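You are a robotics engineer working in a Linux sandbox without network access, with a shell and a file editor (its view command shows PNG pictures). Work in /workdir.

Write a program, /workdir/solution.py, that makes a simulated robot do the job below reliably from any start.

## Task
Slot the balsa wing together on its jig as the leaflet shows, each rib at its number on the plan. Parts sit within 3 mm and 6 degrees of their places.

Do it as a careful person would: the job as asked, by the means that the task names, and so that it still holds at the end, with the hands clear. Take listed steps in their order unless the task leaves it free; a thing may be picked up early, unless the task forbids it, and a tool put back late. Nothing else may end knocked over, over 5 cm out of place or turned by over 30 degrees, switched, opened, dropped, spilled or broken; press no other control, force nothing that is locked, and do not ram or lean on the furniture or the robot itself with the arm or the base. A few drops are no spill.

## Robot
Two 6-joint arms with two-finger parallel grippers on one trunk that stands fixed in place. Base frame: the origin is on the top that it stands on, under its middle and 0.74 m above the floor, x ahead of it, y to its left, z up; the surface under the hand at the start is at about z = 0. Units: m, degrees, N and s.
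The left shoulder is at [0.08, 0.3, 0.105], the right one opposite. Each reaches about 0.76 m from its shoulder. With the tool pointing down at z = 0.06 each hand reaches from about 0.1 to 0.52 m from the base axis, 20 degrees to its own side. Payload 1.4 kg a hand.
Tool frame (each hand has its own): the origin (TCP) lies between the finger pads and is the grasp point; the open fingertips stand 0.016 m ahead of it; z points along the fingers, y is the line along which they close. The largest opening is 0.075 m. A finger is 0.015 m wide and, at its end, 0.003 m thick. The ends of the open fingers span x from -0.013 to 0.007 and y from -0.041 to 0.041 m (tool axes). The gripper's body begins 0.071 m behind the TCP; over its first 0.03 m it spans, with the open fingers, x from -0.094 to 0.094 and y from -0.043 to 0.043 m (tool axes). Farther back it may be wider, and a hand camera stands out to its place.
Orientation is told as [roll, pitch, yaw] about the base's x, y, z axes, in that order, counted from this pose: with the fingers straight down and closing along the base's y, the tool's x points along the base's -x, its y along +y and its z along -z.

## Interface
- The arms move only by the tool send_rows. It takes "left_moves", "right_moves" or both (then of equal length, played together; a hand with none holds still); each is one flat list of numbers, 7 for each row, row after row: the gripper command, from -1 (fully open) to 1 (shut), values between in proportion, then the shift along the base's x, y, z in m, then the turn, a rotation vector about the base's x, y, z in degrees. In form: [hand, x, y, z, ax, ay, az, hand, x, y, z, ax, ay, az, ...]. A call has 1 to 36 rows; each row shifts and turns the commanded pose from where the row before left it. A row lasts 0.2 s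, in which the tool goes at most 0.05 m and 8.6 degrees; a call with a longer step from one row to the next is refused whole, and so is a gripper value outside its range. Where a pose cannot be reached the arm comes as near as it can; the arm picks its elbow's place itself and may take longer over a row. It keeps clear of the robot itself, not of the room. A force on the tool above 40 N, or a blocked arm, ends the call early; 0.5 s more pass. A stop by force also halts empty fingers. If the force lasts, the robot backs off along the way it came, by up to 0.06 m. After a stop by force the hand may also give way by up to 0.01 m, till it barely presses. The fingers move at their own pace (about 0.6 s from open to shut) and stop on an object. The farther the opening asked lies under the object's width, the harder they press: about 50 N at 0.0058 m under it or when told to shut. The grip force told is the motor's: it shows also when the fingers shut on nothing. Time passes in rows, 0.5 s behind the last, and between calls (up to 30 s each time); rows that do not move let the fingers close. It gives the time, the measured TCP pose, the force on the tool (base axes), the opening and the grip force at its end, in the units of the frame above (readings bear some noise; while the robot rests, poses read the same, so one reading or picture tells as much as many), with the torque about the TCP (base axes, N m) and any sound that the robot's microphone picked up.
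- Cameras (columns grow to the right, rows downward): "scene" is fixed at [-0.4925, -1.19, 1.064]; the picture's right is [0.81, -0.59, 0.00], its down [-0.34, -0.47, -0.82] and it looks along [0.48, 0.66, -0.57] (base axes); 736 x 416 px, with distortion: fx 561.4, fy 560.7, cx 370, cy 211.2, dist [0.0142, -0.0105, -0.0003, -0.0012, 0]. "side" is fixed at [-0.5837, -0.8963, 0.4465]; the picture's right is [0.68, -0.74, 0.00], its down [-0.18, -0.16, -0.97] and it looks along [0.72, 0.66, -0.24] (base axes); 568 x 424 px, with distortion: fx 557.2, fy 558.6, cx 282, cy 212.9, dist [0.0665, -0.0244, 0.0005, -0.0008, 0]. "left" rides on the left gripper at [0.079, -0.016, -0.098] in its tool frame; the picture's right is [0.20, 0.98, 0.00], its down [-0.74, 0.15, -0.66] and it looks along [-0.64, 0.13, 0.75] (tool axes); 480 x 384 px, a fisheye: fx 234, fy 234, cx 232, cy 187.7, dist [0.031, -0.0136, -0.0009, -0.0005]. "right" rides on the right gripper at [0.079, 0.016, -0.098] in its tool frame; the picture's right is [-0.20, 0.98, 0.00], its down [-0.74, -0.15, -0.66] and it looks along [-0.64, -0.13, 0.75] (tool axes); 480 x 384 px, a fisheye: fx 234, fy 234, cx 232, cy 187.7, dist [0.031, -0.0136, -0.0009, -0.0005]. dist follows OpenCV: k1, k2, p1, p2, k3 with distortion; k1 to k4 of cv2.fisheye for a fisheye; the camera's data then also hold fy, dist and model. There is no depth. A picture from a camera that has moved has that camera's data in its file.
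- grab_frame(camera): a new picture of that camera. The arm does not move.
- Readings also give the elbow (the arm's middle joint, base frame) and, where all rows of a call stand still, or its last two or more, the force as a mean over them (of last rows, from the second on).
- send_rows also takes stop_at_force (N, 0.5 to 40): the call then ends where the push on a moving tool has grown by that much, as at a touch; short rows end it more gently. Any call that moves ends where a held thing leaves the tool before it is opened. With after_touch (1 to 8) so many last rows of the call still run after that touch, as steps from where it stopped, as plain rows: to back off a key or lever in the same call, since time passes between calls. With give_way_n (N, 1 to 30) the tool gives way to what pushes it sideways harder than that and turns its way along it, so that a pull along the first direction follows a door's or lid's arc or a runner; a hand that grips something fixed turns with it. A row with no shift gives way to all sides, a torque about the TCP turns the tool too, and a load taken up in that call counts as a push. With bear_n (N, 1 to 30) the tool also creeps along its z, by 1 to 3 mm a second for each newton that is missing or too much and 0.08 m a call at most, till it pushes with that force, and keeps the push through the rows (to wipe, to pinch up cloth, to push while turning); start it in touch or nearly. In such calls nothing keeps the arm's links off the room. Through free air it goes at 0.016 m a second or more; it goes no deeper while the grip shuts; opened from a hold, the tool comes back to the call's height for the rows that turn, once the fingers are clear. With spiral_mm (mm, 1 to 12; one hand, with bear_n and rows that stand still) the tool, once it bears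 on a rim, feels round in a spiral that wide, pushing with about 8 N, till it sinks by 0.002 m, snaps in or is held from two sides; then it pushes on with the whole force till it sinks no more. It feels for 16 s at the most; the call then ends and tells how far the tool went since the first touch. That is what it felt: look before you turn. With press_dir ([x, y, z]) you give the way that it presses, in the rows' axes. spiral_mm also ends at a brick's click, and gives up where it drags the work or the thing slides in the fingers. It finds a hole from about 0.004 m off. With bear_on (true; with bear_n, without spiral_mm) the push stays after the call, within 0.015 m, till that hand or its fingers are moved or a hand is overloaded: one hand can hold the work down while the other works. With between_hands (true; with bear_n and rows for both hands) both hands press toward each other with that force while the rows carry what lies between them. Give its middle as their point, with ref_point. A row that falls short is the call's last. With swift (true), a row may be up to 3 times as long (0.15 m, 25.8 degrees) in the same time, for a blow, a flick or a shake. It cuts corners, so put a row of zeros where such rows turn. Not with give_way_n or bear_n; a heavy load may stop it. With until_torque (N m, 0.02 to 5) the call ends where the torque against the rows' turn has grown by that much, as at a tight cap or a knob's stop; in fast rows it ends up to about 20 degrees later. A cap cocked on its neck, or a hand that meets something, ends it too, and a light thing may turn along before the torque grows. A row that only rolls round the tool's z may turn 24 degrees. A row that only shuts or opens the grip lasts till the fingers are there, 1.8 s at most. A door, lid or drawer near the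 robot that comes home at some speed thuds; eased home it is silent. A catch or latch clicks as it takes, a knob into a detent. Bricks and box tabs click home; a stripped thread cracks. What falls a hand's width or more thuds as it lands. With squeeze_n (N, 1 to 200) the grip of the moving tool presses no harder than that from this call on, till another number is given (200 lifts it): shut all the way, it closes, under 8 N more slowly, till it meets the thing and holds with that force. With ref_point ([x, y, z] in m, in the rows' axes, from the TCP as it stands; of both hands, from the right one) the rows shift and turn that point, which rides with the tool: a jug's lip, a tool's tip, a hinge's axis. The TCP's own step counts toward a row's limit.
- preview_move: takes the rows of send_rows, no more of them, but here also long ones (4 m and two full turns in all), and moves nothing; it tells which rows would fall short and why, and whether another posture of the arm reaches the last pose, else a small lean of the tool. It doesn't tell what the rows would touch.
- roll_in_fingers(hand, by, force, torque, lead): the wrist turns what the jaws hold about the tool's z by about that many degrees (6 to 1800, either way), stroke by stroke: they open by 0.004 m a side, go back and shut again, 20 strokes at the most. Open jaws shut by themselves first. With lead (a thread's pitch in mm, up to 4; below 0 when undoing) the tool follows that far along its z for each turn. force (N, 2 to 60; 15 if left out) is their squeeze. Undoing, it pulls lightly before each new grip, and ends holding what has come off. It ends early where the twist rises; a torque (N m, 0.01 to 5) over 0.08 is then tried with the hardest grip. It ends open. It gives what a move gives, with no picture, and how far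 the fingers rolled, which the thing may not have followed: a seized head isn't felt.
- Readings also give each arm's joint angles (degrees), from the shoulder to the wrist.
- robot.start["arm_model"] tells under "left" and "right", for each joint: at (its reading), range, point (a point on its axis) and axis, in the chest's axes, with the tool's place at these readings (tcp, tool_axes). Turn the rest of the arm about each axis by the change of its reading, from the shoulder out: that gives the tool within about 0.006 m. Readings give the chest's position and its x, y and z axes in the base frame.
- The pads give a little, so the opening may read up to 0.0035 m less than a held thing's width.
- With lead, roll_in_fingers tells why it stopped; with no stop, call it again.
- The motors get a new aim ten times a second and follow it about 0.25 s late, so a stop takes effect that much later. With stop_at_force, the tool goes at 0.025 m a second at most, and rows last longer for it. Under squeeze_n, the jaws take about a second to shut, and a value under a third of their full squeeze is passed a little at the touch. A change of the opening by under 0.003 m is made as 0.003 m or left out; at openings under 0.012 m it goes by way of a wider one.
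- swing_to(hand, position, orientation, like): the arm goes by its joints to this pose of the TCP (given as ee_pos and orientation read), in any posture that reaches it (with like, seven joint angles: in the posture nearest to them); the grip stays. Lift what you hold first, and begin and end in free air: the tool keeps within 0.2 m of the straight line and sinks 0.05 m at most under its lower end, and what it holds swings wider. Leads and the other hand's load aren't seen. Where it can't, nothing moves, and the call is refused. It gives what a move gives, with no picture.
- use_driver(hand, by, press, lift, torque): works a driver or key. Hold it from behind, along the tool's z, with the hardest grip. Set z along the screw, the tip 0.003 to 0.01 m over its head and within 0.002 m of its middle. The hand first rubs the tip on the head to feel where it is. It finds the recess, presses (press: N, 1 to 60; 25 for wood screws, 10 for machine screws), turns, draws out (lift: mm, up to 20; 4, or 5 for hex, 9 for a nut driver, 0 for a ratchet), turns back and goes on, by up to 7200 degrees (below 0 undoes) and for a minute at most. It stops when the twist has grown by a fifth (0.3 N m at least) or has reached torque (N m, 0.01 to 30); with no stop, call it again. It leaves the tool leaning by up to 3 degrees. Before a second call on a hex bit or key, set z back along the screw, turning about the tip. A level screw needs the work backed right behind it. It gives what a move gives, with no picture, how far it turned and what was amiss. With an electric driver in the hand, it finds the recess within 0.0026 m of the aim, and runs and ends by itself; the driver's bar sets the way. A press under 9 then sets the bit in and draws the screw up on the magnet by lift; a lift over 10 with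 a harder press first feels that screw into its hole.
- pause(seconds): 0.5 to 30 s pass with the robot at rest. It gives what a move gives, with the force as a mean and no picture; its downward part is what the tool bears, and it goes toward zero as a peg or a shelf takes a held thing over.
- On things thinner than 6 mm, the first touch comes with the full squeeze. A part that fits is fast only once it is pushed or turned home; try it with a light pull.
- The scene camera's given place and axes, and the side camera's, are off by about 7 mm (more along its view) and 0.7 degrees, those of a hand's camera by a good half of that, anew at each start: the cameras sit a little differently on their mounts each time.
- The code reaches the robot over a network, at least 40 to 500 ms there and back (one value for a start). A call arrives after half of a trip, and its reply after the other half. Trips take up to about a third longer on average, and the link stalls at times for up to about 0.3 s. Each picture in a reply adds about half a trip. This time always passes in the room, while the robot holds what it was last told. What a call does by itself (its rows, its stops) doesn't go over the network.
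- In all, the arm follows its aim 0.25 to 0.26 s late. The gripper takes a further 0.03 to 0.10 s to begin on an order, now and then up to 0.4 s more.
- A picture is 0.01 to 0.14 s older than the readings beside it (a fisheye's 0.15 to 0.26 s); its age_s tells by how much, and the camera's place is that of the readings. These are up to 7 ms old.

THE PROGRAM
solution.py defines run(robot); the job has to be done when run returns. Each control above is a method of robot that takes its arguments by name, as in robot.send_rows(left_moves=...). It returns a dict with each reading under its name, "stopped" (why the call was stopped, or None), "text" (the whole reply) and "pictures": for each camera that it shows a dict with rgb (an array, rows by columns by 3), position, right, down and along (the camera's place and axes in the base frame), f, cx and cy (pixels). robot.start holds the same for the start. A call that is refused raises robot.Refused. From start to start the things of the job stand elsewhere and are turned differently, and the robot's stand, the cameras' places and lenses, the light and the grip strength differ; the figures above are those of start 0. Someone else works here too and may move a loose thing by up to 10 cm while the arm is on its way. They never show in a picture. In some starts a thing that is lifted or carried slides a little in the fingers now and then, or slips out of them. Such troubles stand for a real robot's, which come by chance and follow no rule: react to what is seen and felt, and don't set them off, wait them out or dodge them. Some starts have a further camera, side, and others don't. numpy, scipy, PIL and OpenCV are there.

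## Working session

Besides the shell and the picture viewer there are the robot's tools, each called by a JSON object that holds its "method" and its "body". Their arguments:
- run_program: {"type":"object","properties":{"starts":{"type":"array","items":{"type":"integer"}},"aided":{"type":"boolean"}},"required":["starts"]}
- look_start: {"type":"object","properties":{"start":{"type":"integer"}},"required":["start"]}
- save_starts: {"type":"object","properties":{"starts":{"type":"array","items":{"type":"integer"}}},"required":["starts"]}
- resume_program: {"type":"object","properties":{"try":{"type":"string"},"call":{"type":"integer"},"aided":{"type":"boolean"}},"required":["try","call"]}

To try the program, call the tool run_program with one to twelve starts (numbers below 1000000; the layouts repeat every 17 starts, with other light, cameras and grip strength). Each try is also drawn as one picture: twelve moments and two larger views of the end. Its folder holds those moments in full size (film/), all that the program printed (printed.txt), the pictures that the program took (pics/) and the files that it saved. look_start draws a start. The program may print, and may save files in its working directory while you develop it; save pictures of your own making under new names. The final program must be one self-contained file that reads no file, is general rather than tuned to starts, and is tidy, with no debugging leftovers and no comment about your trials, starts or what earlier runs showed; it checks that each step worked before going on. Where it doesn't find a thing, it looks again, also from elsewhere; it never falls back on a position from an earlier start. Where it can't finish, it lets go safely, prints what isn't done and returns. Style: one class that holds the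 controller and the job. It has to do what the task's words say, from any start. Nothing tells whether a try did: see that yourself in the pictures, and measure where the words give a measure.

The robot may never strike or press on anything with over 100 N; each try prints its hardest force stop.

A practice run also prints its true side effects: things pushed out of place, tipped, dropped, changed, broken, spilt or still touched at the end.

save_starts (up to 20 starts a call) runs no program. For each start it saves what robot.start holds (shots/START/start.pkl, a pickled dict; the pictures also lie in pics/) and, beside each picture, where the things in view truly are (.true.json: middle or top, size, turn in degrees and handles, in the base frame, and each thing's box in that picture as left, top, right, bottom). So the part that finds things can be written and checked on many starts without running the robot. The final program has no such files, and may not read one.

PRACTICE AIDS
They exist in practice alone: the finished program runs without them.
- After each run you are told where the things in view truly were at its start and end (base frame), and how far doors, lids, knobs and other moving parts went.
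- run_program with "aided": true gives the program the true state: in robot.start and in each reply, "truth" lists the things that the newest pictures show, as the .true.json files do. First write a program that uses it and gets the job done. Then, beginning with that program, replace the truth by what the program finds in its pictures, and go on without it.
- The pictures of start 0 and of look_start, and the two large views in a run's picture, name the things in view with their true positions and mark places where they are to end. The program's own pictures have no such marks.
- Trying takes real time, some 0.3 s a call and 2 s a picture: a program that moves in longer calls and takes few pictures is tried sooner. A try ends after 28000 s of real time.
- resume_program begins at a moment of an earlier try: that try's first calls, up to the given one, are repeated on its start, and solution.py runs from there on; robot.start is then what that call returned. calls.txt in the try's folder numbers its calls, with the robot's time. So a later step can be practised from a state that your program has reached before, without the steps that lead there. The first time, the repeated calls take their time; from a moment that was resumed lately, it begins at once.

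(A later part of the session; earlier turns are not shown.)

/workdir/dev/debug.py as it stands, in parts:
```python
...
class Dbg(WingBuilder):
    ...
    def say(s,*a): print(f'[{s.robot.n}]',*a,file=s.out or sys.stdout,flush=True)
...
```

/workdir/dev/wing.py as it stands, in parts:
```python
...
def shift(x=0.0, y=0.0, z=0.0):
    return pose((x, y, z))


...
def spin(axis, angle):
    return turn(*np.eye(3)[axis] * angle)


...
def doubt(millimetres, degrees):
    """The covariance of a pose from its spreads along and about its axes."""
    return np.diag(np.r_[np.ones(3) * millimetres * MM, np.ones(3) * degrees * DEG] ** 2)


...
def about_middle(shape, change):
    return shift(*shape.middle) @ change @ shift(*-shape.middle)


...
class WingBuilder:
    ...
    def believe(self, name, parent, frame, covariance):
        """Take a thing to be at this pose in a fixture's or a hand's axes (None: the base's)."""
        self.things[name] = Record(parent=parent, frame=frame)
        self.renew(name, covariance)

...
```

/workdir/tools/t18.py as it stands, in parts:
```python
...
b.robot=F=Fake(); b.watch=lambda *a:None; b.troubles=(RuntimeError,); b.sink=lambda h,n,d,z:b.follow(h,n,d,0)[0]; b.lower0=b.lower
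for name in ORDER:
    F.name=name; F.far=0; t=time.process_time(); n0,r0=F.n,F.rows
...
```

```bash
cd /workdir && sed -n 272,632p src/d_builder.py
```

```text
    def settle(self, hand, tool):
        """Go to a pose near by and shake the joints free of their friction."""
        self.move(hand, tool, speed=0.3, rest=0)
        self.send(hand, self.commands_for(hand, [tool] * 10, np.linspace(1.2, 0, 10)))

    def lowest(self, hand, tools):
        """The height of the lowest point of the fingertips and what they hold, at each of these poses."""
        load = [apply(self.things[name].frame, self.shapes[name].corners) for name in self.carried_by(hand)]
        return (tools[..., 2, :3] @ np.vstack([[0, 0, FINGERTIP], *load]).T).min(-1) + tools[..., 2, 3]

    def raised(self, hand, tool):
        """A pose lifted till the hand and its load clear everything on the table."""
        return shift(z=max(0, HEADROOM - self.lowest(hand, tool))) @ tool

    def in_lane(self, hand, tool):
        """A pose shifted to where the hand and its load can turn between the robot and the leaflet."""
        jig, middle, radius = self.where("jig"), tool[:3, 3], 0.06
        for name in self.carried_by(hand):
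            middle = apply(tool @ self.things[name].frame, self.shapes[name].middle)
            radius = self.parts[name].length / 2
        back = min(0, self.far_limit - radius - apply(inverse(jig), middle)[0])
        return shift(max(back, NEAR_LIMIT + radius - middle[0])) @ tool

    def travel(self, hand, tool):
        """Go over everything to above a pose, with the other arm out of the way."""
        self.park(HANDS[hand == HANDS[0]])
        start, end = self.raised(hand, self.where(hand)), self.raised(hand, tool)
        far = "jig" in self.things and norm(base_step(start, end) / np.repeat([0.05, 15 * DEG], 3)) > 1
        self.move(hand, start, *[self.in_lane(hand, corner) for corner in (start, end) if far], end)

    def aside(self, hand, x, y, z, yaw=0):
        """A pose with the fingers down; y and yaw count toward the hand's own side."""
        side = np.sign(self.arms[hand].chain.points[0, 1])
        return shift(x, side * y, z) @ turn(yaw=side * yaw) @ DOWN

    def park(self, hand):
        if not self.arms[hand].parked:
            self.move(hand, self.raised(hand, self.where(hand)), self.aside(hand, 0.24, 0.42, 0.13, 30))
            self.arms[hand].parked = True

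    def spare(self, hand, tools):
        """For these poses: how many degrees an arm's joints have to spare, and its elbow's bend."""
        arm = self.arms[hand]
        joints, reached = backward(arm.chain, self.where(None, f"{hand} foot") @ tools)
        joints -= arm.offset
        spare = np.minimum(joints - arm.chain.limits[0], arm.chain.limits[1] - joints).min(-1) / DEG
        return np.where(reached, spare, -20), joints[..., 2] / DEG

    def effort(self, hand, tools):
        """How awkward these poses are for an arm; infinite where it has no room to spare."""
        spare, elbow = self.spare(hand, tools)
        return np.where((spare > 5) & (elbow > 20), (2.4 - spare / 6).clip(0) ** 2 + (2 - elbow / 35).clip(0) ** 2, np.inf)

    # ---- finding things

    def chart(self, views, heights):
        known = [name for name in ORDER if name in self.things]
        for view in views:
            view.explained = grown(covered(self.sketch(view), known) > 0, 2)
        return mosaic(views, self.coarse_grid, heights + np.zeros(self.coarse_grid.places.shape[:2]))

    def best_views(self, views, name, frame):
        return sorted(views, key=lambda view: -visibility(view.lens, view.clear, view.camera, self.shapes[name], frame))

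    def inspect(self, name, afresh=False):
        """Bring an open hand to where its camera sees a part best; afresh, from a side that no camera is on."""
        shape, frame = self.shapes[name], self.where(name)
        middle = apply(frame, shape.middle)
        tools = [shift(*middle[:2]) @ turn(yaw=yaw) @ shift(x, y, 0.09) @ DOWN
                 for x, y, yaw in product(np.arange(-0.15, 0.1, 0.04), np.arange(-0.16, 0.17, 0.04), range(-150, 151, 30))]
        tools, options = np.array([tool for tool in tools if 0.17 < tool[0, 3] < 0.43]), []
        tools = tools[self.clashes(shift(z=-25 * MM) @ tools, FULL_GAP, self.obstacles(name)) == 0]
        sides = unit(np.array([self.where(f"{hand} camera")[:3, 3] for hand in HANDS]) - middle)
        for hand, arm in self.arms.items():
            for tool, effort in zip(tools, self.effort(hand, tools)):
                camera = tool @ arm.mount
                if effort < np.inf and not (afresh and max(sides @ unit(camera[:3, 3] - middle)) > 0.85):
                    merit = visibility(arm.lens, arm.clear, camera, shape, frame)
                    options.append((merit / (4 + arm.parked + effort), hand, tool))
        _, hand, tool = max(options, key=lambda option: option[0])
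        self.arms[hand].gap = FULL_GAP
        self.travel(hand, tool)
        return hand

    def sweep(self, hand, attempt=0):
        """Look over a hand's half of the table, from other places at each attempt."""
        views, wander = [], np.random.default_rng(attempt).uniform(-1, 1, (4, 4)) * [0.02, 0.05, 0.01, 20] * bool(attempt)
        self.arms[hand].gap = FULL_GAP
        for place in wander + [(0.27, 0.05, 0.13, 0), (0.36, 0.1, 0.1, -80), (0.35, 0.24, 0.12, -80), (0.34, 0.38, 0.12, 0)]:
            self.travel(hand, self.where(f"{hand} foot") @ self.aside(hand, *place))
            views.append(self.look(hand))
        return views

    def find_fixture(self, name, views):
        """Seek the jig, or a rack with its parts in it, in these views."""
        members = {name: np.eye(4), **RACKS.get(name, {})}
        guesses = likely_places([(self.shapes[member], frame) for member, frame in members.items()],
                                *self.chart(views, 15 * MM), self.coarse_grid, [0, 1] if name in RACKS else [1, 2], 3)
        trials = [self.try_place(self.best_views(views, name, frame)[:1], members, frame, doubt(7, 2))
                  for frame in guesses]
        self.say(name, [(round(t.match, 2), round(t.size), (t.frame[:3, 3] * 1e3).round()) for t in trials])
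        trials = [trial for trial in trials if trial.match > (0.2 if name in RACKS else 0.5) and trial.size > 100]
        best = max(trials, key=lambda trial: trial.size * (trial.match - 0.15), default=None)
        if best and name not in self.things:
            level = shift(z=-best.frame[2, 3]) @ levelled(best.frame)
            self.believe(name, None, level, doubt((2, 2, 0.2), (0.05, 0.05, 0.7)) * (name in RACKS))
            for member, frame in RACKS.get(name, {}).items():
                self.believe(member, name, frame, part_doubt(self.parts[member], *PLAY))
        return best

    def calibrate(self, hand):
        """Find the jig, by which all places are reckoned, and learn an arm's errors from looks at it."""
        arm = self.arms[hand]
        for x, y in ((0.26, 0.06), (0.24, -0.02), (0.26, 0.2), (0.34, 0.1), (0.2, 0.1), (0.3, 0.35)):
            self.travel(hand, self.aside(hand, x, y, 0.12))
            view = self.snap(hand)
            trial = self.find_fixture("jig", [view])
            if trial:
                break
        else:
            raise RuntimeError("the jig isn't to be seen")
        fit, arm.clear = trial.fits[0], view.clear
        for floor in (doubt(6, 2), doubt(2, 0.6), doubt(0.7, 0.2)):
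            frame, slopes = self.relate("jig", f"{hand} camera")
            self.absorb(slopes, fit.firmness, fit.firmness @ own_step(frame, fit.frame), floor)
        for *place, gap in ((0, 0.08, 0.07, 0, 20), (0.04, 0.04, 0.08, -45, 50), (0.04, 0.05, 0.11, -90, 20)):
            arm.gap = gap * MM
            self.travel(hand, self.where("jig") @ self.aside(hand, *place))
            self.look(hand)

    def number_ribs(self, views):
        """Tell the ribs in the rack apart by where their tails end. Gives those that aren't among them."""
        reach, wood, looks = np.arange(66, 110, 0.5), 0, 0
        line = np.stack(np.broadcast_arrays(reach, np.arange(-2, 3)[:, None], 7), -1) * MM
        for view in views:
            rack = inverse(view.camera) @ self.where("rib rack")
            pixels = project(view.lens, np.array([apply(rack @ slot, line) for slot in RIB_SLOTS]))
            clear = lookup(view.clear, pixels).all(1)
            wood, looks = wood + resample(view.traits[..., 0], pixels).max(1) * clear, looks + clear
        tails = reach[0] + (wood / looks.clip(1)).sum(1) / 2 - 1
        misses = abs(tails - rib_tail(np.arange(1, 10))[:, None]).clip(0, 3)
        slots = linear_sum_assignment(misses)[1]
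        self.say('tails', slots, tails[slots] - rib_tail(np.arange(1, 10)))
        for name, slot in zip(RIBS, slots):
            self.believe(name, "rib rack", RIB_SLOTS[slot], part_doubt(self.parts[name], *PLAY))
        return [name for name, miss, slot in zip(RIBS, misses, slots) if miss[slot] > 2.5]

    def find_rack(self, rack, views):
        for attempt in range(1, 5):
            if self.find_fixture(rack, views):
                views = [self.look(self.inspect(name)) for name in list(RACKS[rack])[1::3]]
                unmatched = self.number_ribs(views) if rack == "rib rack" else []
                absent = [name for name in RACKS[rack]
                          if name in unmatched or not any(self.shows(view, name) for view in views)]
                found = len(absent) <= 0.6 * len(RACKS[rack])
                self.say('absent', absent)
                for name in absent if found else [rack, *RACKS[rack]]:
                    del self.things[name]
                if found:
                    return views
            views = [view for hand in HANDS for view in self.sweep(hand, attempt)]
        raise LookupError(f"the {rack} isn't to be seen")

    def try_part(self, views, name, frame):
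        """Fit a part to views from a rough pose, and score the fit; a stick is tried either way round."""
        part, views = self.parts[name], self.best_views(views, name, frame)
        frame = fit_wood(views[:4], part.shape, frame, part_doubt(part, (20, 5, 6), (0.3, 1 / part.length, 1 / part.length)))
        trials = [self.try_place(views[:2], {name: np.eye(4)}, frame, part_doubt(part, (3, 1.5, 1.5), (1 + part.width / (8 * MM), 0.3 / part.length, 1)))]
        if name in STICKS and trials[0].match > 0.25:
            first, slides = trials.pop().frame, np.arange(-48, 49) * MM
            for frame in (first, first @ about_middle(part.shape, turn(yaw=180))):
                scores = sum(slide_scores(view, edge_marks(view, self.sketch(view, {name: frame}), name, view.clear),
                                          inverse(view.camera) @ frame, slides) for view in views[:2])
                self.say('   cand slide', slides[scores.argmax()] / MM, scores.max().round(1), np.median(scores).round(1))
                frame = frame @ shift(y=slides[scores.argmax()])
                trials.append(self.try_place(views[:2], {name: np.eye(4)}, frame, doubt(1.5, 0.7)))
        for trial in trials:
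            bare = np.concatenate([[1]] + [fit.bare for fit in trial.fits])
            trial.score = trial.size * (trial.match - 0.25) - bare.sum() / 5
            trial.good = trial.match > 0.33 and trial.size > 30 and bare.mean() * part.length < 16 * MM
            self.say('   cand', name, round(trial.score, 1), (trial.frame[:3, 3] * 1e3).round(), round(np.arctan2(trial.frame[1, 0], trial.frame[0, 0]) / DEG), round(trial.match, 2), round(trial.size), bare.sum(), len(bare))
        return [trial for trial in trials if trial.good]

    def spot(self, name, views):
        """Seek a part in the wood that no other part explains: where it is believed to be, or else all over.

        One that was lost and isn't found upright may lean on something.
        """
        part, grid, all_over = self.parts[name], self.coarse_grid, name not in self.things
        if not all_over:
            self.forget(name)
        guesses = [self.last_seen[name]] if name in self.last_seen else []
        rolls = (0, 22, 45, 68, 90) if all_over and guesses else (0,)
        bed = cv2.morphologyEx(self.heights(), cv2.MORPH_CLOSE, np.ones((41, 41), np.uint8))
        chart = self.chart(views, self.height_at(bed, grid.places) + part.shape.middle[2])
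        if all_over:
            guesses += [self.where("jig") @ part.seat] * len(guesses)
            guesses += [shift(z=np.percentile(self.height_at(bed, apply(frame, part.shape.corners)), 70)) @ frame
                        for frame in likely_places([(part.shape, np.eye(4))], *chart, grid, [0], 5)]
        for roll in rolls:
            trials = [trial for frame, angle in product(guesses, {roll, -roll})
                      for trial in self.try_part(views, name, frame @ about_middle(part.shape, spin(part.along, angle)))]
            if trials:
                best = max(trials, key=lambda trial: trial.score)
                self.believe(name, None, best.frame, part_doubt(part, (1.5, 1, 1), (1, 0.7, 0.7)))
                return True
        return False

    def find(self, name, views=()):
        """Seek a part in the views at hand and then all over the table, and make sure of it by a look of its own."""
        for attempt in range(5):
            if views and self.spot(name, views) and self.spot(name, [self.look(self.inspect(name)), *views]):
                return
            views = [view for hand in HANDS for view in self.sweep(hand, attempt)]
        raise LookupError(f"the {name} isn't to be seen")

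    def survey(self):
        views = []
        for hand in HANDS:
            self.calibrate(hand)
            views += self.sweep(hand)
        for rack in reversed(RACKS):
            views += self.find_rack(rack, views)
        for name in reversed(ORDER):
            if name not in self.things:
                self.find(name, views)
                x, y, _ = apply(self.where(name, "jig"), self.shapes[name].corners).T
                self.far_limit = max(self.far_limit, *(x + 0.02) * (abs(y) < LEAFLET_REACH - 0.05))

    # ---- choosing a grip

    def clashes(self, tools, gap, heights):
        """How deep (mm) the gripper would dig into what stands on the table at each of these poses."""
        hull = np.vstack([shape.samples["point"][::2] + [0, side * gap / 2, 0] for side, shape in self.fingers.items()])
        hull = np.vstack([hull[hull[:, 2] > -15 * MM], GRIPPER_BODY])
        points = hull @ np.swapaxes(tools[..., :3, :3], -1, -2) + tools[..., None, :3, 3]
        return (self.height_at(heights, points) - points[..., 2]).max(-1).clip(0) / MM

    def gap_for(self, name, tool, openings):
        """The gap with the widest of these openings round a part that its neighbours leave room for."""
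        gaps, heights = np.add(self.parts[name].width, openings), self.obstacles(name)
        return min(gaps, key=lambda gap: sum(self.clashes(tool, gap + more, heights) for more in (0, 3 * MM)) - gap / (5 * MM))

    def grip_costs(self, name, frames, heights, openings):
        """The cost of each hand and grip (the last two axes) for a part at each of these poses."""
        part = self.parts[name]
        tools = (np.array(frames)[:, None] @ part.grips).reshape(-1, 4, 4)
        high = tools.copy()
        high[:, 2, 3] += np.repeat([HEADROOM - apply(frame, part.shape.corners)[:, 2].min() for frame in frames],
                                   len(part.grips))
        clashes = np.mean([self.clashes(tools, part.width + opening, heights) for opening in openings], 0)
        costs = np.array([self.effort(hand, tools) + self.effort(hand, high) + clashes for hand in HANDS])
        return np.swapaxes(costs.reshape(2, len(frames), -1), 0, 1) + part.costs / 2

    def rests(self, name, heights):
        """Free places that bear a part level: on the jig's board, beside it and on the empty rib rack."""
        shape, found = self.shapes[name], []
        near, firm = cv2.dilate(heights, np.ones((21, 21), np.uint8)), cv2.erode(heights, np.ones((5, 5), np.uint8))
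        places = [self.where("jig") @ shift(x * MM, y * MM) for x in (-33, 20, 70, 168, -92) for y in range(-120, 121, 40)]
        if not self.carried_by("rib rack"):
            places += [self.where("rib rack") @ shift(20 * MM, y * MM) for y in (-82, -16, 16, 82)]
        feet = np.array([arm.chain.points[0, :2] for arm in self.arms.values()])
        for place, yaw in product([place for place in places if norm(feet - place[:2, 3]).min() > 0.17], range(0, 360, 30)):
            frame = place @ turn(yaw=yaw) @ shift(*-shape.middle[:2])
            points = apply(frame, shape.samples["point"])
            frame[2, 3] = self.height_at(near, points).max()
            borne = (shape.samples["point"] - shape.middle)[self.height_at(firm, points) > frame[2, 3] - MM]
            stance = np.minimum(borne.max(0, initial=0), -borne.min(0, initial=0)) / np.ptp(shape.corners, axis=0)
            if stance[:2].min() > 0.2 and points[:, 0].min() > NEAR_LIMIT:
                found.append(frame)
        return found

    def plan(self, name, failures):
        """A hand and a grip for a part, and where to set it down if no grip takes it to its seat in one go.

        A wide part that is to be set down first may be fetched with the fingers leaning across it, or by its rim.
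        """
        part, heights = self.parts[name], self.obstacles(name)
        fetches = np.array(list(product((0, -9, 9, -18, 18), (0, 3))) if part.width > 25 * MM else [(0, 0)])
        offsets = np.array([shift(z=rise * MM) @ about_middle(part.shape, turn(roll=lean)) for lean, rise in fetches])
        here = self.grip_costs(name, self.where(name) @ offsets, cv2.dilate(heights, None, iterations=2), OPENINGS)
        here += (abs(fetches) @ [0.15, 0.4])[:, None, None] + failures * self.random.random(here.shape)
        there = self.grip_costs(name, [self.where("jig") @ part.seat @ part.way[-1]], heights, [-2 * MM])[0]
        costs, rest = here[:1] + there, None
        rests = self.rests(name, heights) if costs.min() > DETOUR else []
        if rests:
            between, onward = self.grip_costs(name, rests, heights, OPENINGS[:1]), there
            for _ in range(2):
                by_rest = between + (between + onward).min((1, 2), keepdims=True) + DETOUR
                onward = np.minimum(there, by_rest.min(0) + DETOUR)
            totals = (here.min(0) + by_rest).min((1, 2))
            if totals.min() < costs.min():
                costs, rest = here + between[totals.argmin()], rests[totals.argmin()]
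        if costs.min() > 40:
            raise LookupError(f"no grip reaches the {name}")
        fetch, hand, grip = np.unravel_index(costs.argmin(), costs.shape)
        self.say('plan', name, HANDS[hand], 'grip', grip, 'fetch', fetches[fetch], round(costs.min(), 1), 'direct', round((here[0] + there).min(), 1), None if rest is None else (rest[:3, 3] * 1e3, round(np.arctan2(rest[1, 0], rest[0, 0]) / DEG)))
        return HANDS[hand], offsets[fetch] @ part.grips[grip], rest

    # ---- handling a part

    def watch(self, hand, name):
        """Look, and make sure of a part; it may have slid in the fingers or been moved."""
        part, held = self.parts[name], self.things[name].parent == hand
        change = part_doubt(part, *(SLIDE if held else SHOVE)) + part_doubt(part, (0, 0, 0), (part.width / (12 * MM), 0, 0))
        self.loosen(name, change / 25)
        view = self.look(hand)
        for share in (1, 9, 0):
            if self.shows(view, name, min(share, 1) * change):
                return view
            self.loosen(name, share * change)
            self.track(self.track(view))
        if not held:
            self.forget(name)
        raise RuntimeError(f"the {name} isn't where it was")

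    def steer(self, hand, name, aim, tolerance):
        """Settle, look and correct till the fingertips, and the line that they pinch, lie close to aim()."""
        arm, line = self.arms[hand], np.array([[-0.07, 0, FINGERTIP], [0.07, 0, FINGERTIP]])
        for gain in (0.8, 0.6, 0.5, 0.4, 0.4):
            tool = aim()
            if self.spare(hand, tool)[0] < 1.5:
                raise RuntimeError(f"the {hand} arm doesn't reach where the {name} needs it")
            self.settle(hand, tool)
            if self.bearing(hand) > 12:
                raise RuntimeError(f"the {hand} hand has come down on something")
            arm.trim += gain * (base_step(self.read_tool(hand), arm.command) - arm.trim).clip(-TRIM_STEP, TRIM_STEP)
            self.watch(hand, name)
            self.say('   steer', mmdeg(base_step(tool, self.where(hand))), 'aim', mmdeg(base_step(tool, aim())), 'trim', mmdeg(arm.trim))
            if norm(apply(tool, line) - apply(aim(), line)).max() > 25 * MM:
                raise RuntimeError(f"the {name} has moved")
            miss = norm((apply(self.where(hand), line) - apply(aim(), line)) * [1, 1, 0.6]).max()
            if miss < tolerance:
                break
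        if miss > 2.5 * tolerance:
            raise RuntimeError(f"the {hand} hand doesn't get to where the {name} needs it")

    def holds(self, hand, name):
        return self.arms[hand].gap == 0 and abs(self.reading[f"{hand}_finger_gap"] - self.parts[name].width) < \
            1.8 * MM + 0.1 * self.parts[name].width

    def grasp(self, hand, name, grip):
        """Steer the fingers round a part, with a halt just above it where room is scarce, and shut them gently."""
        arm, part = self.arms[hand], self.parts[name]

        def aim(height=0):
            return shift(z=height) @ self.where(name) @ grip

        arm.gap = self.gap_for(name, aim(), OPENINGS)
        self.travel(hand, aim())
        self.steer(hand, name, lambda: self.raised(hand, aim()), 5 * MM)
        if arm.gap < part.width + OPENINGS[0]:
            self.steer(hand, name, lambda: aim(13 * MM), 1.6 * MM)
        self.steer(hand, name, aim, 1.6 * MM)
        frame = self.where(name, hand)
        for arm.gap in (part.width + 1.5 * MM, 0):
            self.send(hand, [], rest=4, squeeze_n=SQUEEZE)
        self.say('   gap', self.reading[hand + '_finger_gap'] / MM)
        if not self.holds(hand, name):
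            self.forget(name)
```

```bash
cd /workdir && (time python tools/t18.py 14 16 55) 2>&1 | tail -12
```

```text
[0] plan main spar left grip 4 fetch [0 0] 0.0 direct 0.0 None
[332] plan tip block right grip 12 fetch [0 3] 3.8 direct 28.8 (array([ 281.4 , -176.38,   13.57]), -55)
[354] plan tip block right grip 4 fetch [0 0] 0.0 direct 0.0 None
far 0.194
masp 20 124 138; resp 20 140 215; tred 20 132 194; ri1 42 337 122; ri2 42 344 95; ri3 42 340 91; ri4 21 165 86; ri5 21 171 92; ri6 41 315 88; ri7 21 174 72; ri8 21 171 149; ri9 21 171 70; tibl 42 296 173; do 22 178 197; tosp 21 152 193; 
real	0m28.812s
user	0m27.614s
sys	0m1.134s
```

```bash
cd /workdir && grep plan /tmp/o.txt | cut -c1-150; grep "plan" runs/015_start33/dbg.txt | cut -c1-150
```

```text
[0] plan main spar left grip 4 fetch [0 0] 0.0 direct 0.0 None
[20] plan rear spar left grip 4 fetch [0 0] 0.0 direct 0.0 None
[40] plan trailing edge left grip 3 fetch [0 0] 0.2 direct 0.2 None
[60] plan rib 1 right grip 13 fetch [0 0] 0.0 direct inf (array([183.86,  12.68,   0.  ]), -85)
[81] plan rib 1 left grip 4 fetch [0 0] 0.0 direct 0.0 None
[102] plan rib 2 right grip 13 fetch [0 0] 0.0 direct 3.3 (array([184.04,  10.43,   0.  ]), -85)
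[123] plan rib 2 left grip 4 fetch [0 0] 0.0 direct 0.0 None
[144] plan rib 3 right grip 12 fetch [0 0] 0.3 direct inf (array([239.79,  52.84,  12.  ]), -85)
[165] plan rib 3 left grip 4 fetch [0 0] 0.0 direct 0.0 None
[186] plan rib 4 right grip 15 fetch [0 0] 1.8 direct 1.8 None
[207] plan rib 5 right grip 3 fetch [0 0] 1.6 direct 1.6 None
[228] plan rib 6 right grip 10 fetch [0 0] 2.7 direct 38.2 (array([240.33,  46.12,  12.  ]), -85)
[248] plan rib 6 left grip 4 fetch [0 0] 0.0 direct 0.0 None
[269] plan rib 7 right grip 4 fetch [0 0] 0.4 direct 0.4 None
[290] plan rib 8 right grip 4 fetch [0 0] 0.0 direct 0.0 None
[311] plan rib 9 right grip 4 fetch [0 0] 0.0 direct 0.0 None
[332] plan tip block right grip 12 fetch [0 3] 3.8 direct 28.8 (array([ 281.4 , -176.38,   13.57]), -55)
[354] plan tip block right grip 4 fetch [0 0] 0.0 direct 0.0 None
[374] plan dowel left grip 4 fetch [0 0] 0.0 direct 0.0 None
[396] plan top spar left grip 4 fetch [0 0] 0.1 direct 0.1 None
[51] plan main spar left grip 4 cant 0 0.0 direct 0.0 None
[82] plan rear spar left grip 4 cant 0 0.0 direct 0.0 None
[115] plan trailing edge left grip 3 cant 0 0.2 direct 0.2 None
[152] plan rib 1 right grip 12 cant 0 0.2 direct inf (array([174.95, 129.02,   0.  ]), -85)
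[187] plan rib 1 left grip 5 cant 0 0.5 direct 0.5 None
[219] plan rib 2 right grip 13 cant 0 0.0 direct 160.9 (array([185.76,   7.24,   0.  ]), -85)
[248] plan rib 2 left grip 4 cant 0 0.0 direct 0.0 None
[283] plan rib 3 right grip 12 cant 0 0.3 direct inf (array([241.19,  50.06,  12.  ]), -85)
[317] plan rib 3 left grip 4 cant 0 0.0 direct 0.0 None
[350] plan rib 4 right grip 15 cant 0 1.9 direct 1.9 None
[388] plan rib 5 right grip 3 cant 0 1.7 direct 1.7 None
[401] plan rib 5 right grip 3 cant 0 1.7 direct 1.7 None
[439] plan rib 6 right grip 11 cant 0 1.8 direct 35.8 (array([241.79,  43.34,  12.  ]), -85)
[473] plan rib 6 left grip 4 cant 0 0.0 direct 0.0 None
[504] plan rib 7 right grip 4 cant 0 0.4 direct 0.4 None
[548] plan rib 8 right grip 4 cant 0 0.0 direct 0.0 None
[593] plan rib 9 right grip 4 cant 0 0.0 direct 0.0 None
[626] plan tip block right grip 12 cant 0 5.7 direct 25.6 (array([ 284.95, -179.54,   13.42]), -55)
```

```bash
cd /workdir && for a in "14 2 55" "14 10 70" "14 11 51" "14 1 73" "14 7 53"; do echo "== $a"; python tools/t18.py $a 2>&1 | tail -8 | cut -c1-330; done
```

```text
== 14 2 55

[0] plan main spar left grip 4 fetch [0 0] 0.0 direct 0.0 None
[332] plan tip block right grip 7 fetch [9 3] 5.5 direct inf (array([ 254.5 , -173.3 ,   13.21]), -62)
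[353] plan tip block right grip 4 fetch [0 0] 0.0 direct 0.0 None
far 0.155
masp 20 120 178; resp 20 131 187; tred 20 150 159; ri1 42 335 124; ri2 42 348 95; ri3 42 344 91; ri4 21 164 86; ri5 21 173 93; ri6 41 326 77; ri7 21 176 72; ri8 21 175 150; ri9 21 173 70; tibl 41 307 75; do 22 172 165; tosp 21 144 162; 
== 14 10 70

[0] plan main spar right grip 13 fetch [0 0] 0.0 direct 0.0 None
[290] plan tip block right grip 2 fetch [0 0] 2.7 direct 2.7 None
far 0.155
masp 20 107 49; resp 21 145 188; tred 20 137 159; ri1 21 157 139; ri2 21 173 95; ri3 41 318 90; ri4 21 176 86; ri5 21 173 85; ri6 41 319 77; ri7 21 176 73; ri8 21 175 149; ri9 21 173 70; tibl 20 147 101; do 22 156 166; tosp 21 154 161; 
== 14 11 51

[0] plan main spar left grip 4 fetch [0 0] 0.1 direct 0.1 None
[248] plan tip block right grip 12 fetch [0 0] 0.4 direct inf (array([ 313.84, -290.83,   13.23]), -117)
[268] plan tip block right grip 5 fetch [0 0] 0.2 direct 0.2 None
far 0.236
masp 20 130 205; resp 20 139 200; tred 20 134 191; ri1 21 157 140; ri2 21 172 95; ri3 21 171 191; ri4 21 171 86; ri5 21 171 83; ri6 21 173 215; ri7 21 171 73; ri8 21 153 149; ri9 20 132 104; tibl 40 281 215; do 22 153 195; tosp 21 151 187; 
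== 14 1 73

[0] plan main spar left grip 3 fetch [0 0] 0.2 direct 0.2 None
[249] plan tip block right grip 2 fetch [0 0] 2.7 direct 2.7 None
far 0.244
masp 20 111 106; resp 20 140 213; tred 20 147 198; ri1 21 155 139; ri2 21 173 95; ri3 21 173 191; ri4 21 173 86; ri5 21 173 84; ri6 21 173 215; ri7 21 173 73; ri8 21 173 149; ri9 21 155 132; tibl 20 139 223; do 22 154 203; tosp 21 143 197; 
== 14 7 53

[0] plan main spar left grip 13 fetch [0 0] 0.0 direct inf (array([286.98,  88.29,  12.  ]), 151)
[20] plan main spar left grip 4 fetch [0 0] 0.0 direct 0.0 None
[331] plan tip block left grip 11 fetch [0 0] 1.4 direct 9.6 (array([179.18, -55.27,   0.  ]), 91)
[352] plan tip block right grip 4 fetch [0 0] 0.0 direct 0.0 None
far 0.231
masp 40 278 187; resp 20 131 200; tred 20 136 183; ri1 42 320 123; ri2 42 309 108; ri3 42 326 188; ri4 20 151 86; ri5 21 176 92; ri6 21 175 215; ri7 21 173 72; ri8 21 173 149; ri9 21 173 70; tibl 42 358 211; do 22 170 192; tosp 21 152 185; 
```

```bash
cd /workdir && sed -e 's/^for name in ORDER:/for name in ORDER[:13]:/' -e '/^b.out.close/d' tools/t18.py > tools/t25.py && cat >> tools/t25.py <<'E'
print()
for name in ('tip block','rib 9','trailing edge'):
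    p=b.parts[name]; F.name=name
    b.believe(name,'jig',shift(z=6*MM)@p.seat@about_middle(p.shape,spin(p.along,8)),doubt(.5,.3))
    n0=F.n; b.say('=====',name)
    b.fit(name); print(name,F.n-n0)
b.out.close(); os.system("sed -n '/=====/,$p' /tmp/o.txt | cut -c1-160")
E
python tools/t25.py 14 1 73 2>&1 | tail -60; python tools/t22.py 15 6 17 20 2>&1 | tail -20
```

```text
[269] ===== tip block
[270] state tip block [0.   1.11 6.16 8.   0.   0.  ] 8.3 8.6 truth None
[271] state tip block [0.   1.11 6.16 8.   0.   0.  ] 8.3 8.6 truth None
[274]    steer [-0. -0. -0.  0. -0.  0.] aim [0. 0. 0. 0. 0. 0.] trim [ 0.  0.  0.  0. -0. -0.]
[275]      down 0.0 [-0.05 -1.11 -0.    0.   -0.    0.  ] lean [ 0.  0. -0.]  0
[276]      down -0.5 [-0.  -0.  -0.5  0.  -0.   0. ] lean [ 0.  0. -0.]  0
[281] state tip block [-0.  -0.  -0.5  0.  -0.   0. ] 0.5 0.5 truth None
[281] state tip block [-0.  -0.  -0.5  0.  -0.   0. ] 0.5 0.5 truth None
[281] ===== rib 9
[282] state rib 9 [-0.    1.67  6.12  8.    0.    0.  ] 6.5 7.2 truth None
[283] state rib 9 [-0.    1.67  6.12  8.    0.    0.  ] 6.5 7.2 truth None
[283] plan rib 9 right grip 4 fetch [0 0] 7.1 direct 7.1 None
[286]    steer [-0. -0. -0.  0. -0.  0.] aim [0. 0. 0. 0. 0. 0.] trim [ 0.  0.  0.  0. -0. -0.]
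[288]    steer [-0. -0. -0.  0. -0. -0.] aim [0. 0. 0. 0. 0. 0.] trim [ 0.  0.  0.  0. -0. -0.]
[290]    gap 2.5
[291]      down 0.0 [-0.09 -1.95 -0.    0.   -0.    0.  ] lean [ 0.  0. -0.]  0
[292]      down -0.5 [-0.  -0.  -0.5  0.  -0.   0. ] lean [ 0.  0. -0.]  0
[297] state rib 9 [-0.  0. -0.  0.  0.  0.] 0.0 0.0 truth None
[297] state rib 9 [-0.  0. -0.  0.  0.  0.] 0.0 0.0 truth None
[297] ===== trailing edge
[298] state trailing edge [-0.49 -0.    6.02  0.    8.   -0.  ] 7.6 7.6 truth None
[299] state trailing edge [-0.49 -0.    6.02  0.    8.   -0.  ] 7.6 7.6 truth None
[299] plan trailing edge right grip 12 fetch [0 0] 0.2 direct 0.2 None
[302]    steer [-0. -0. -0.  0. -0. -0.] aim [0. 0. 0. 0. 0. 0.] trim [ 0.  0.  0.  0. -0.  0.]
[304]    steer [-0. -0. -0.  0. -0. -0.] aim [0. 0. 0. 0. 0. 0.] trim [0. 0. 0. 0. 0. 0.]
[306]    gap 21.499999999999996
[307]      down 0.0 [ 2.04 -0.33 -0.    0.   -0.   -0.  ] lean [0. 0. 0.]  0
[308]      down -0.5 [-0.  -0.  -0.5  0.  -0.  -0. ] lean [0. 0. 0.]  0
[313] state trailing edge [-0. -0. -0.  0.  0.  0.] 0.0 0.0 truth None
[313] state trailing edge [-0. -0. -0.  0.  0.  0.] 0.0 0.0 truth None
far 0.244
masp 20 111 106; resp 20 140 213; tred 20 147 198; ri1 21 155 139; ri2 21 173 95; ri3 21 173 191; ri4 21 173 86; ri5 21 173 84; ri6 21 173 215; ri7 21 173 73; ri8 21 173 149; ri9 21 155 132; tibl 20 139 223; 
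tip block 12
rib 9 16
trailing edge 16
17 18 [0.88 0.91 0.98 1.  ]
20 17 [0.97 0.97 0.98 1.  ]
```

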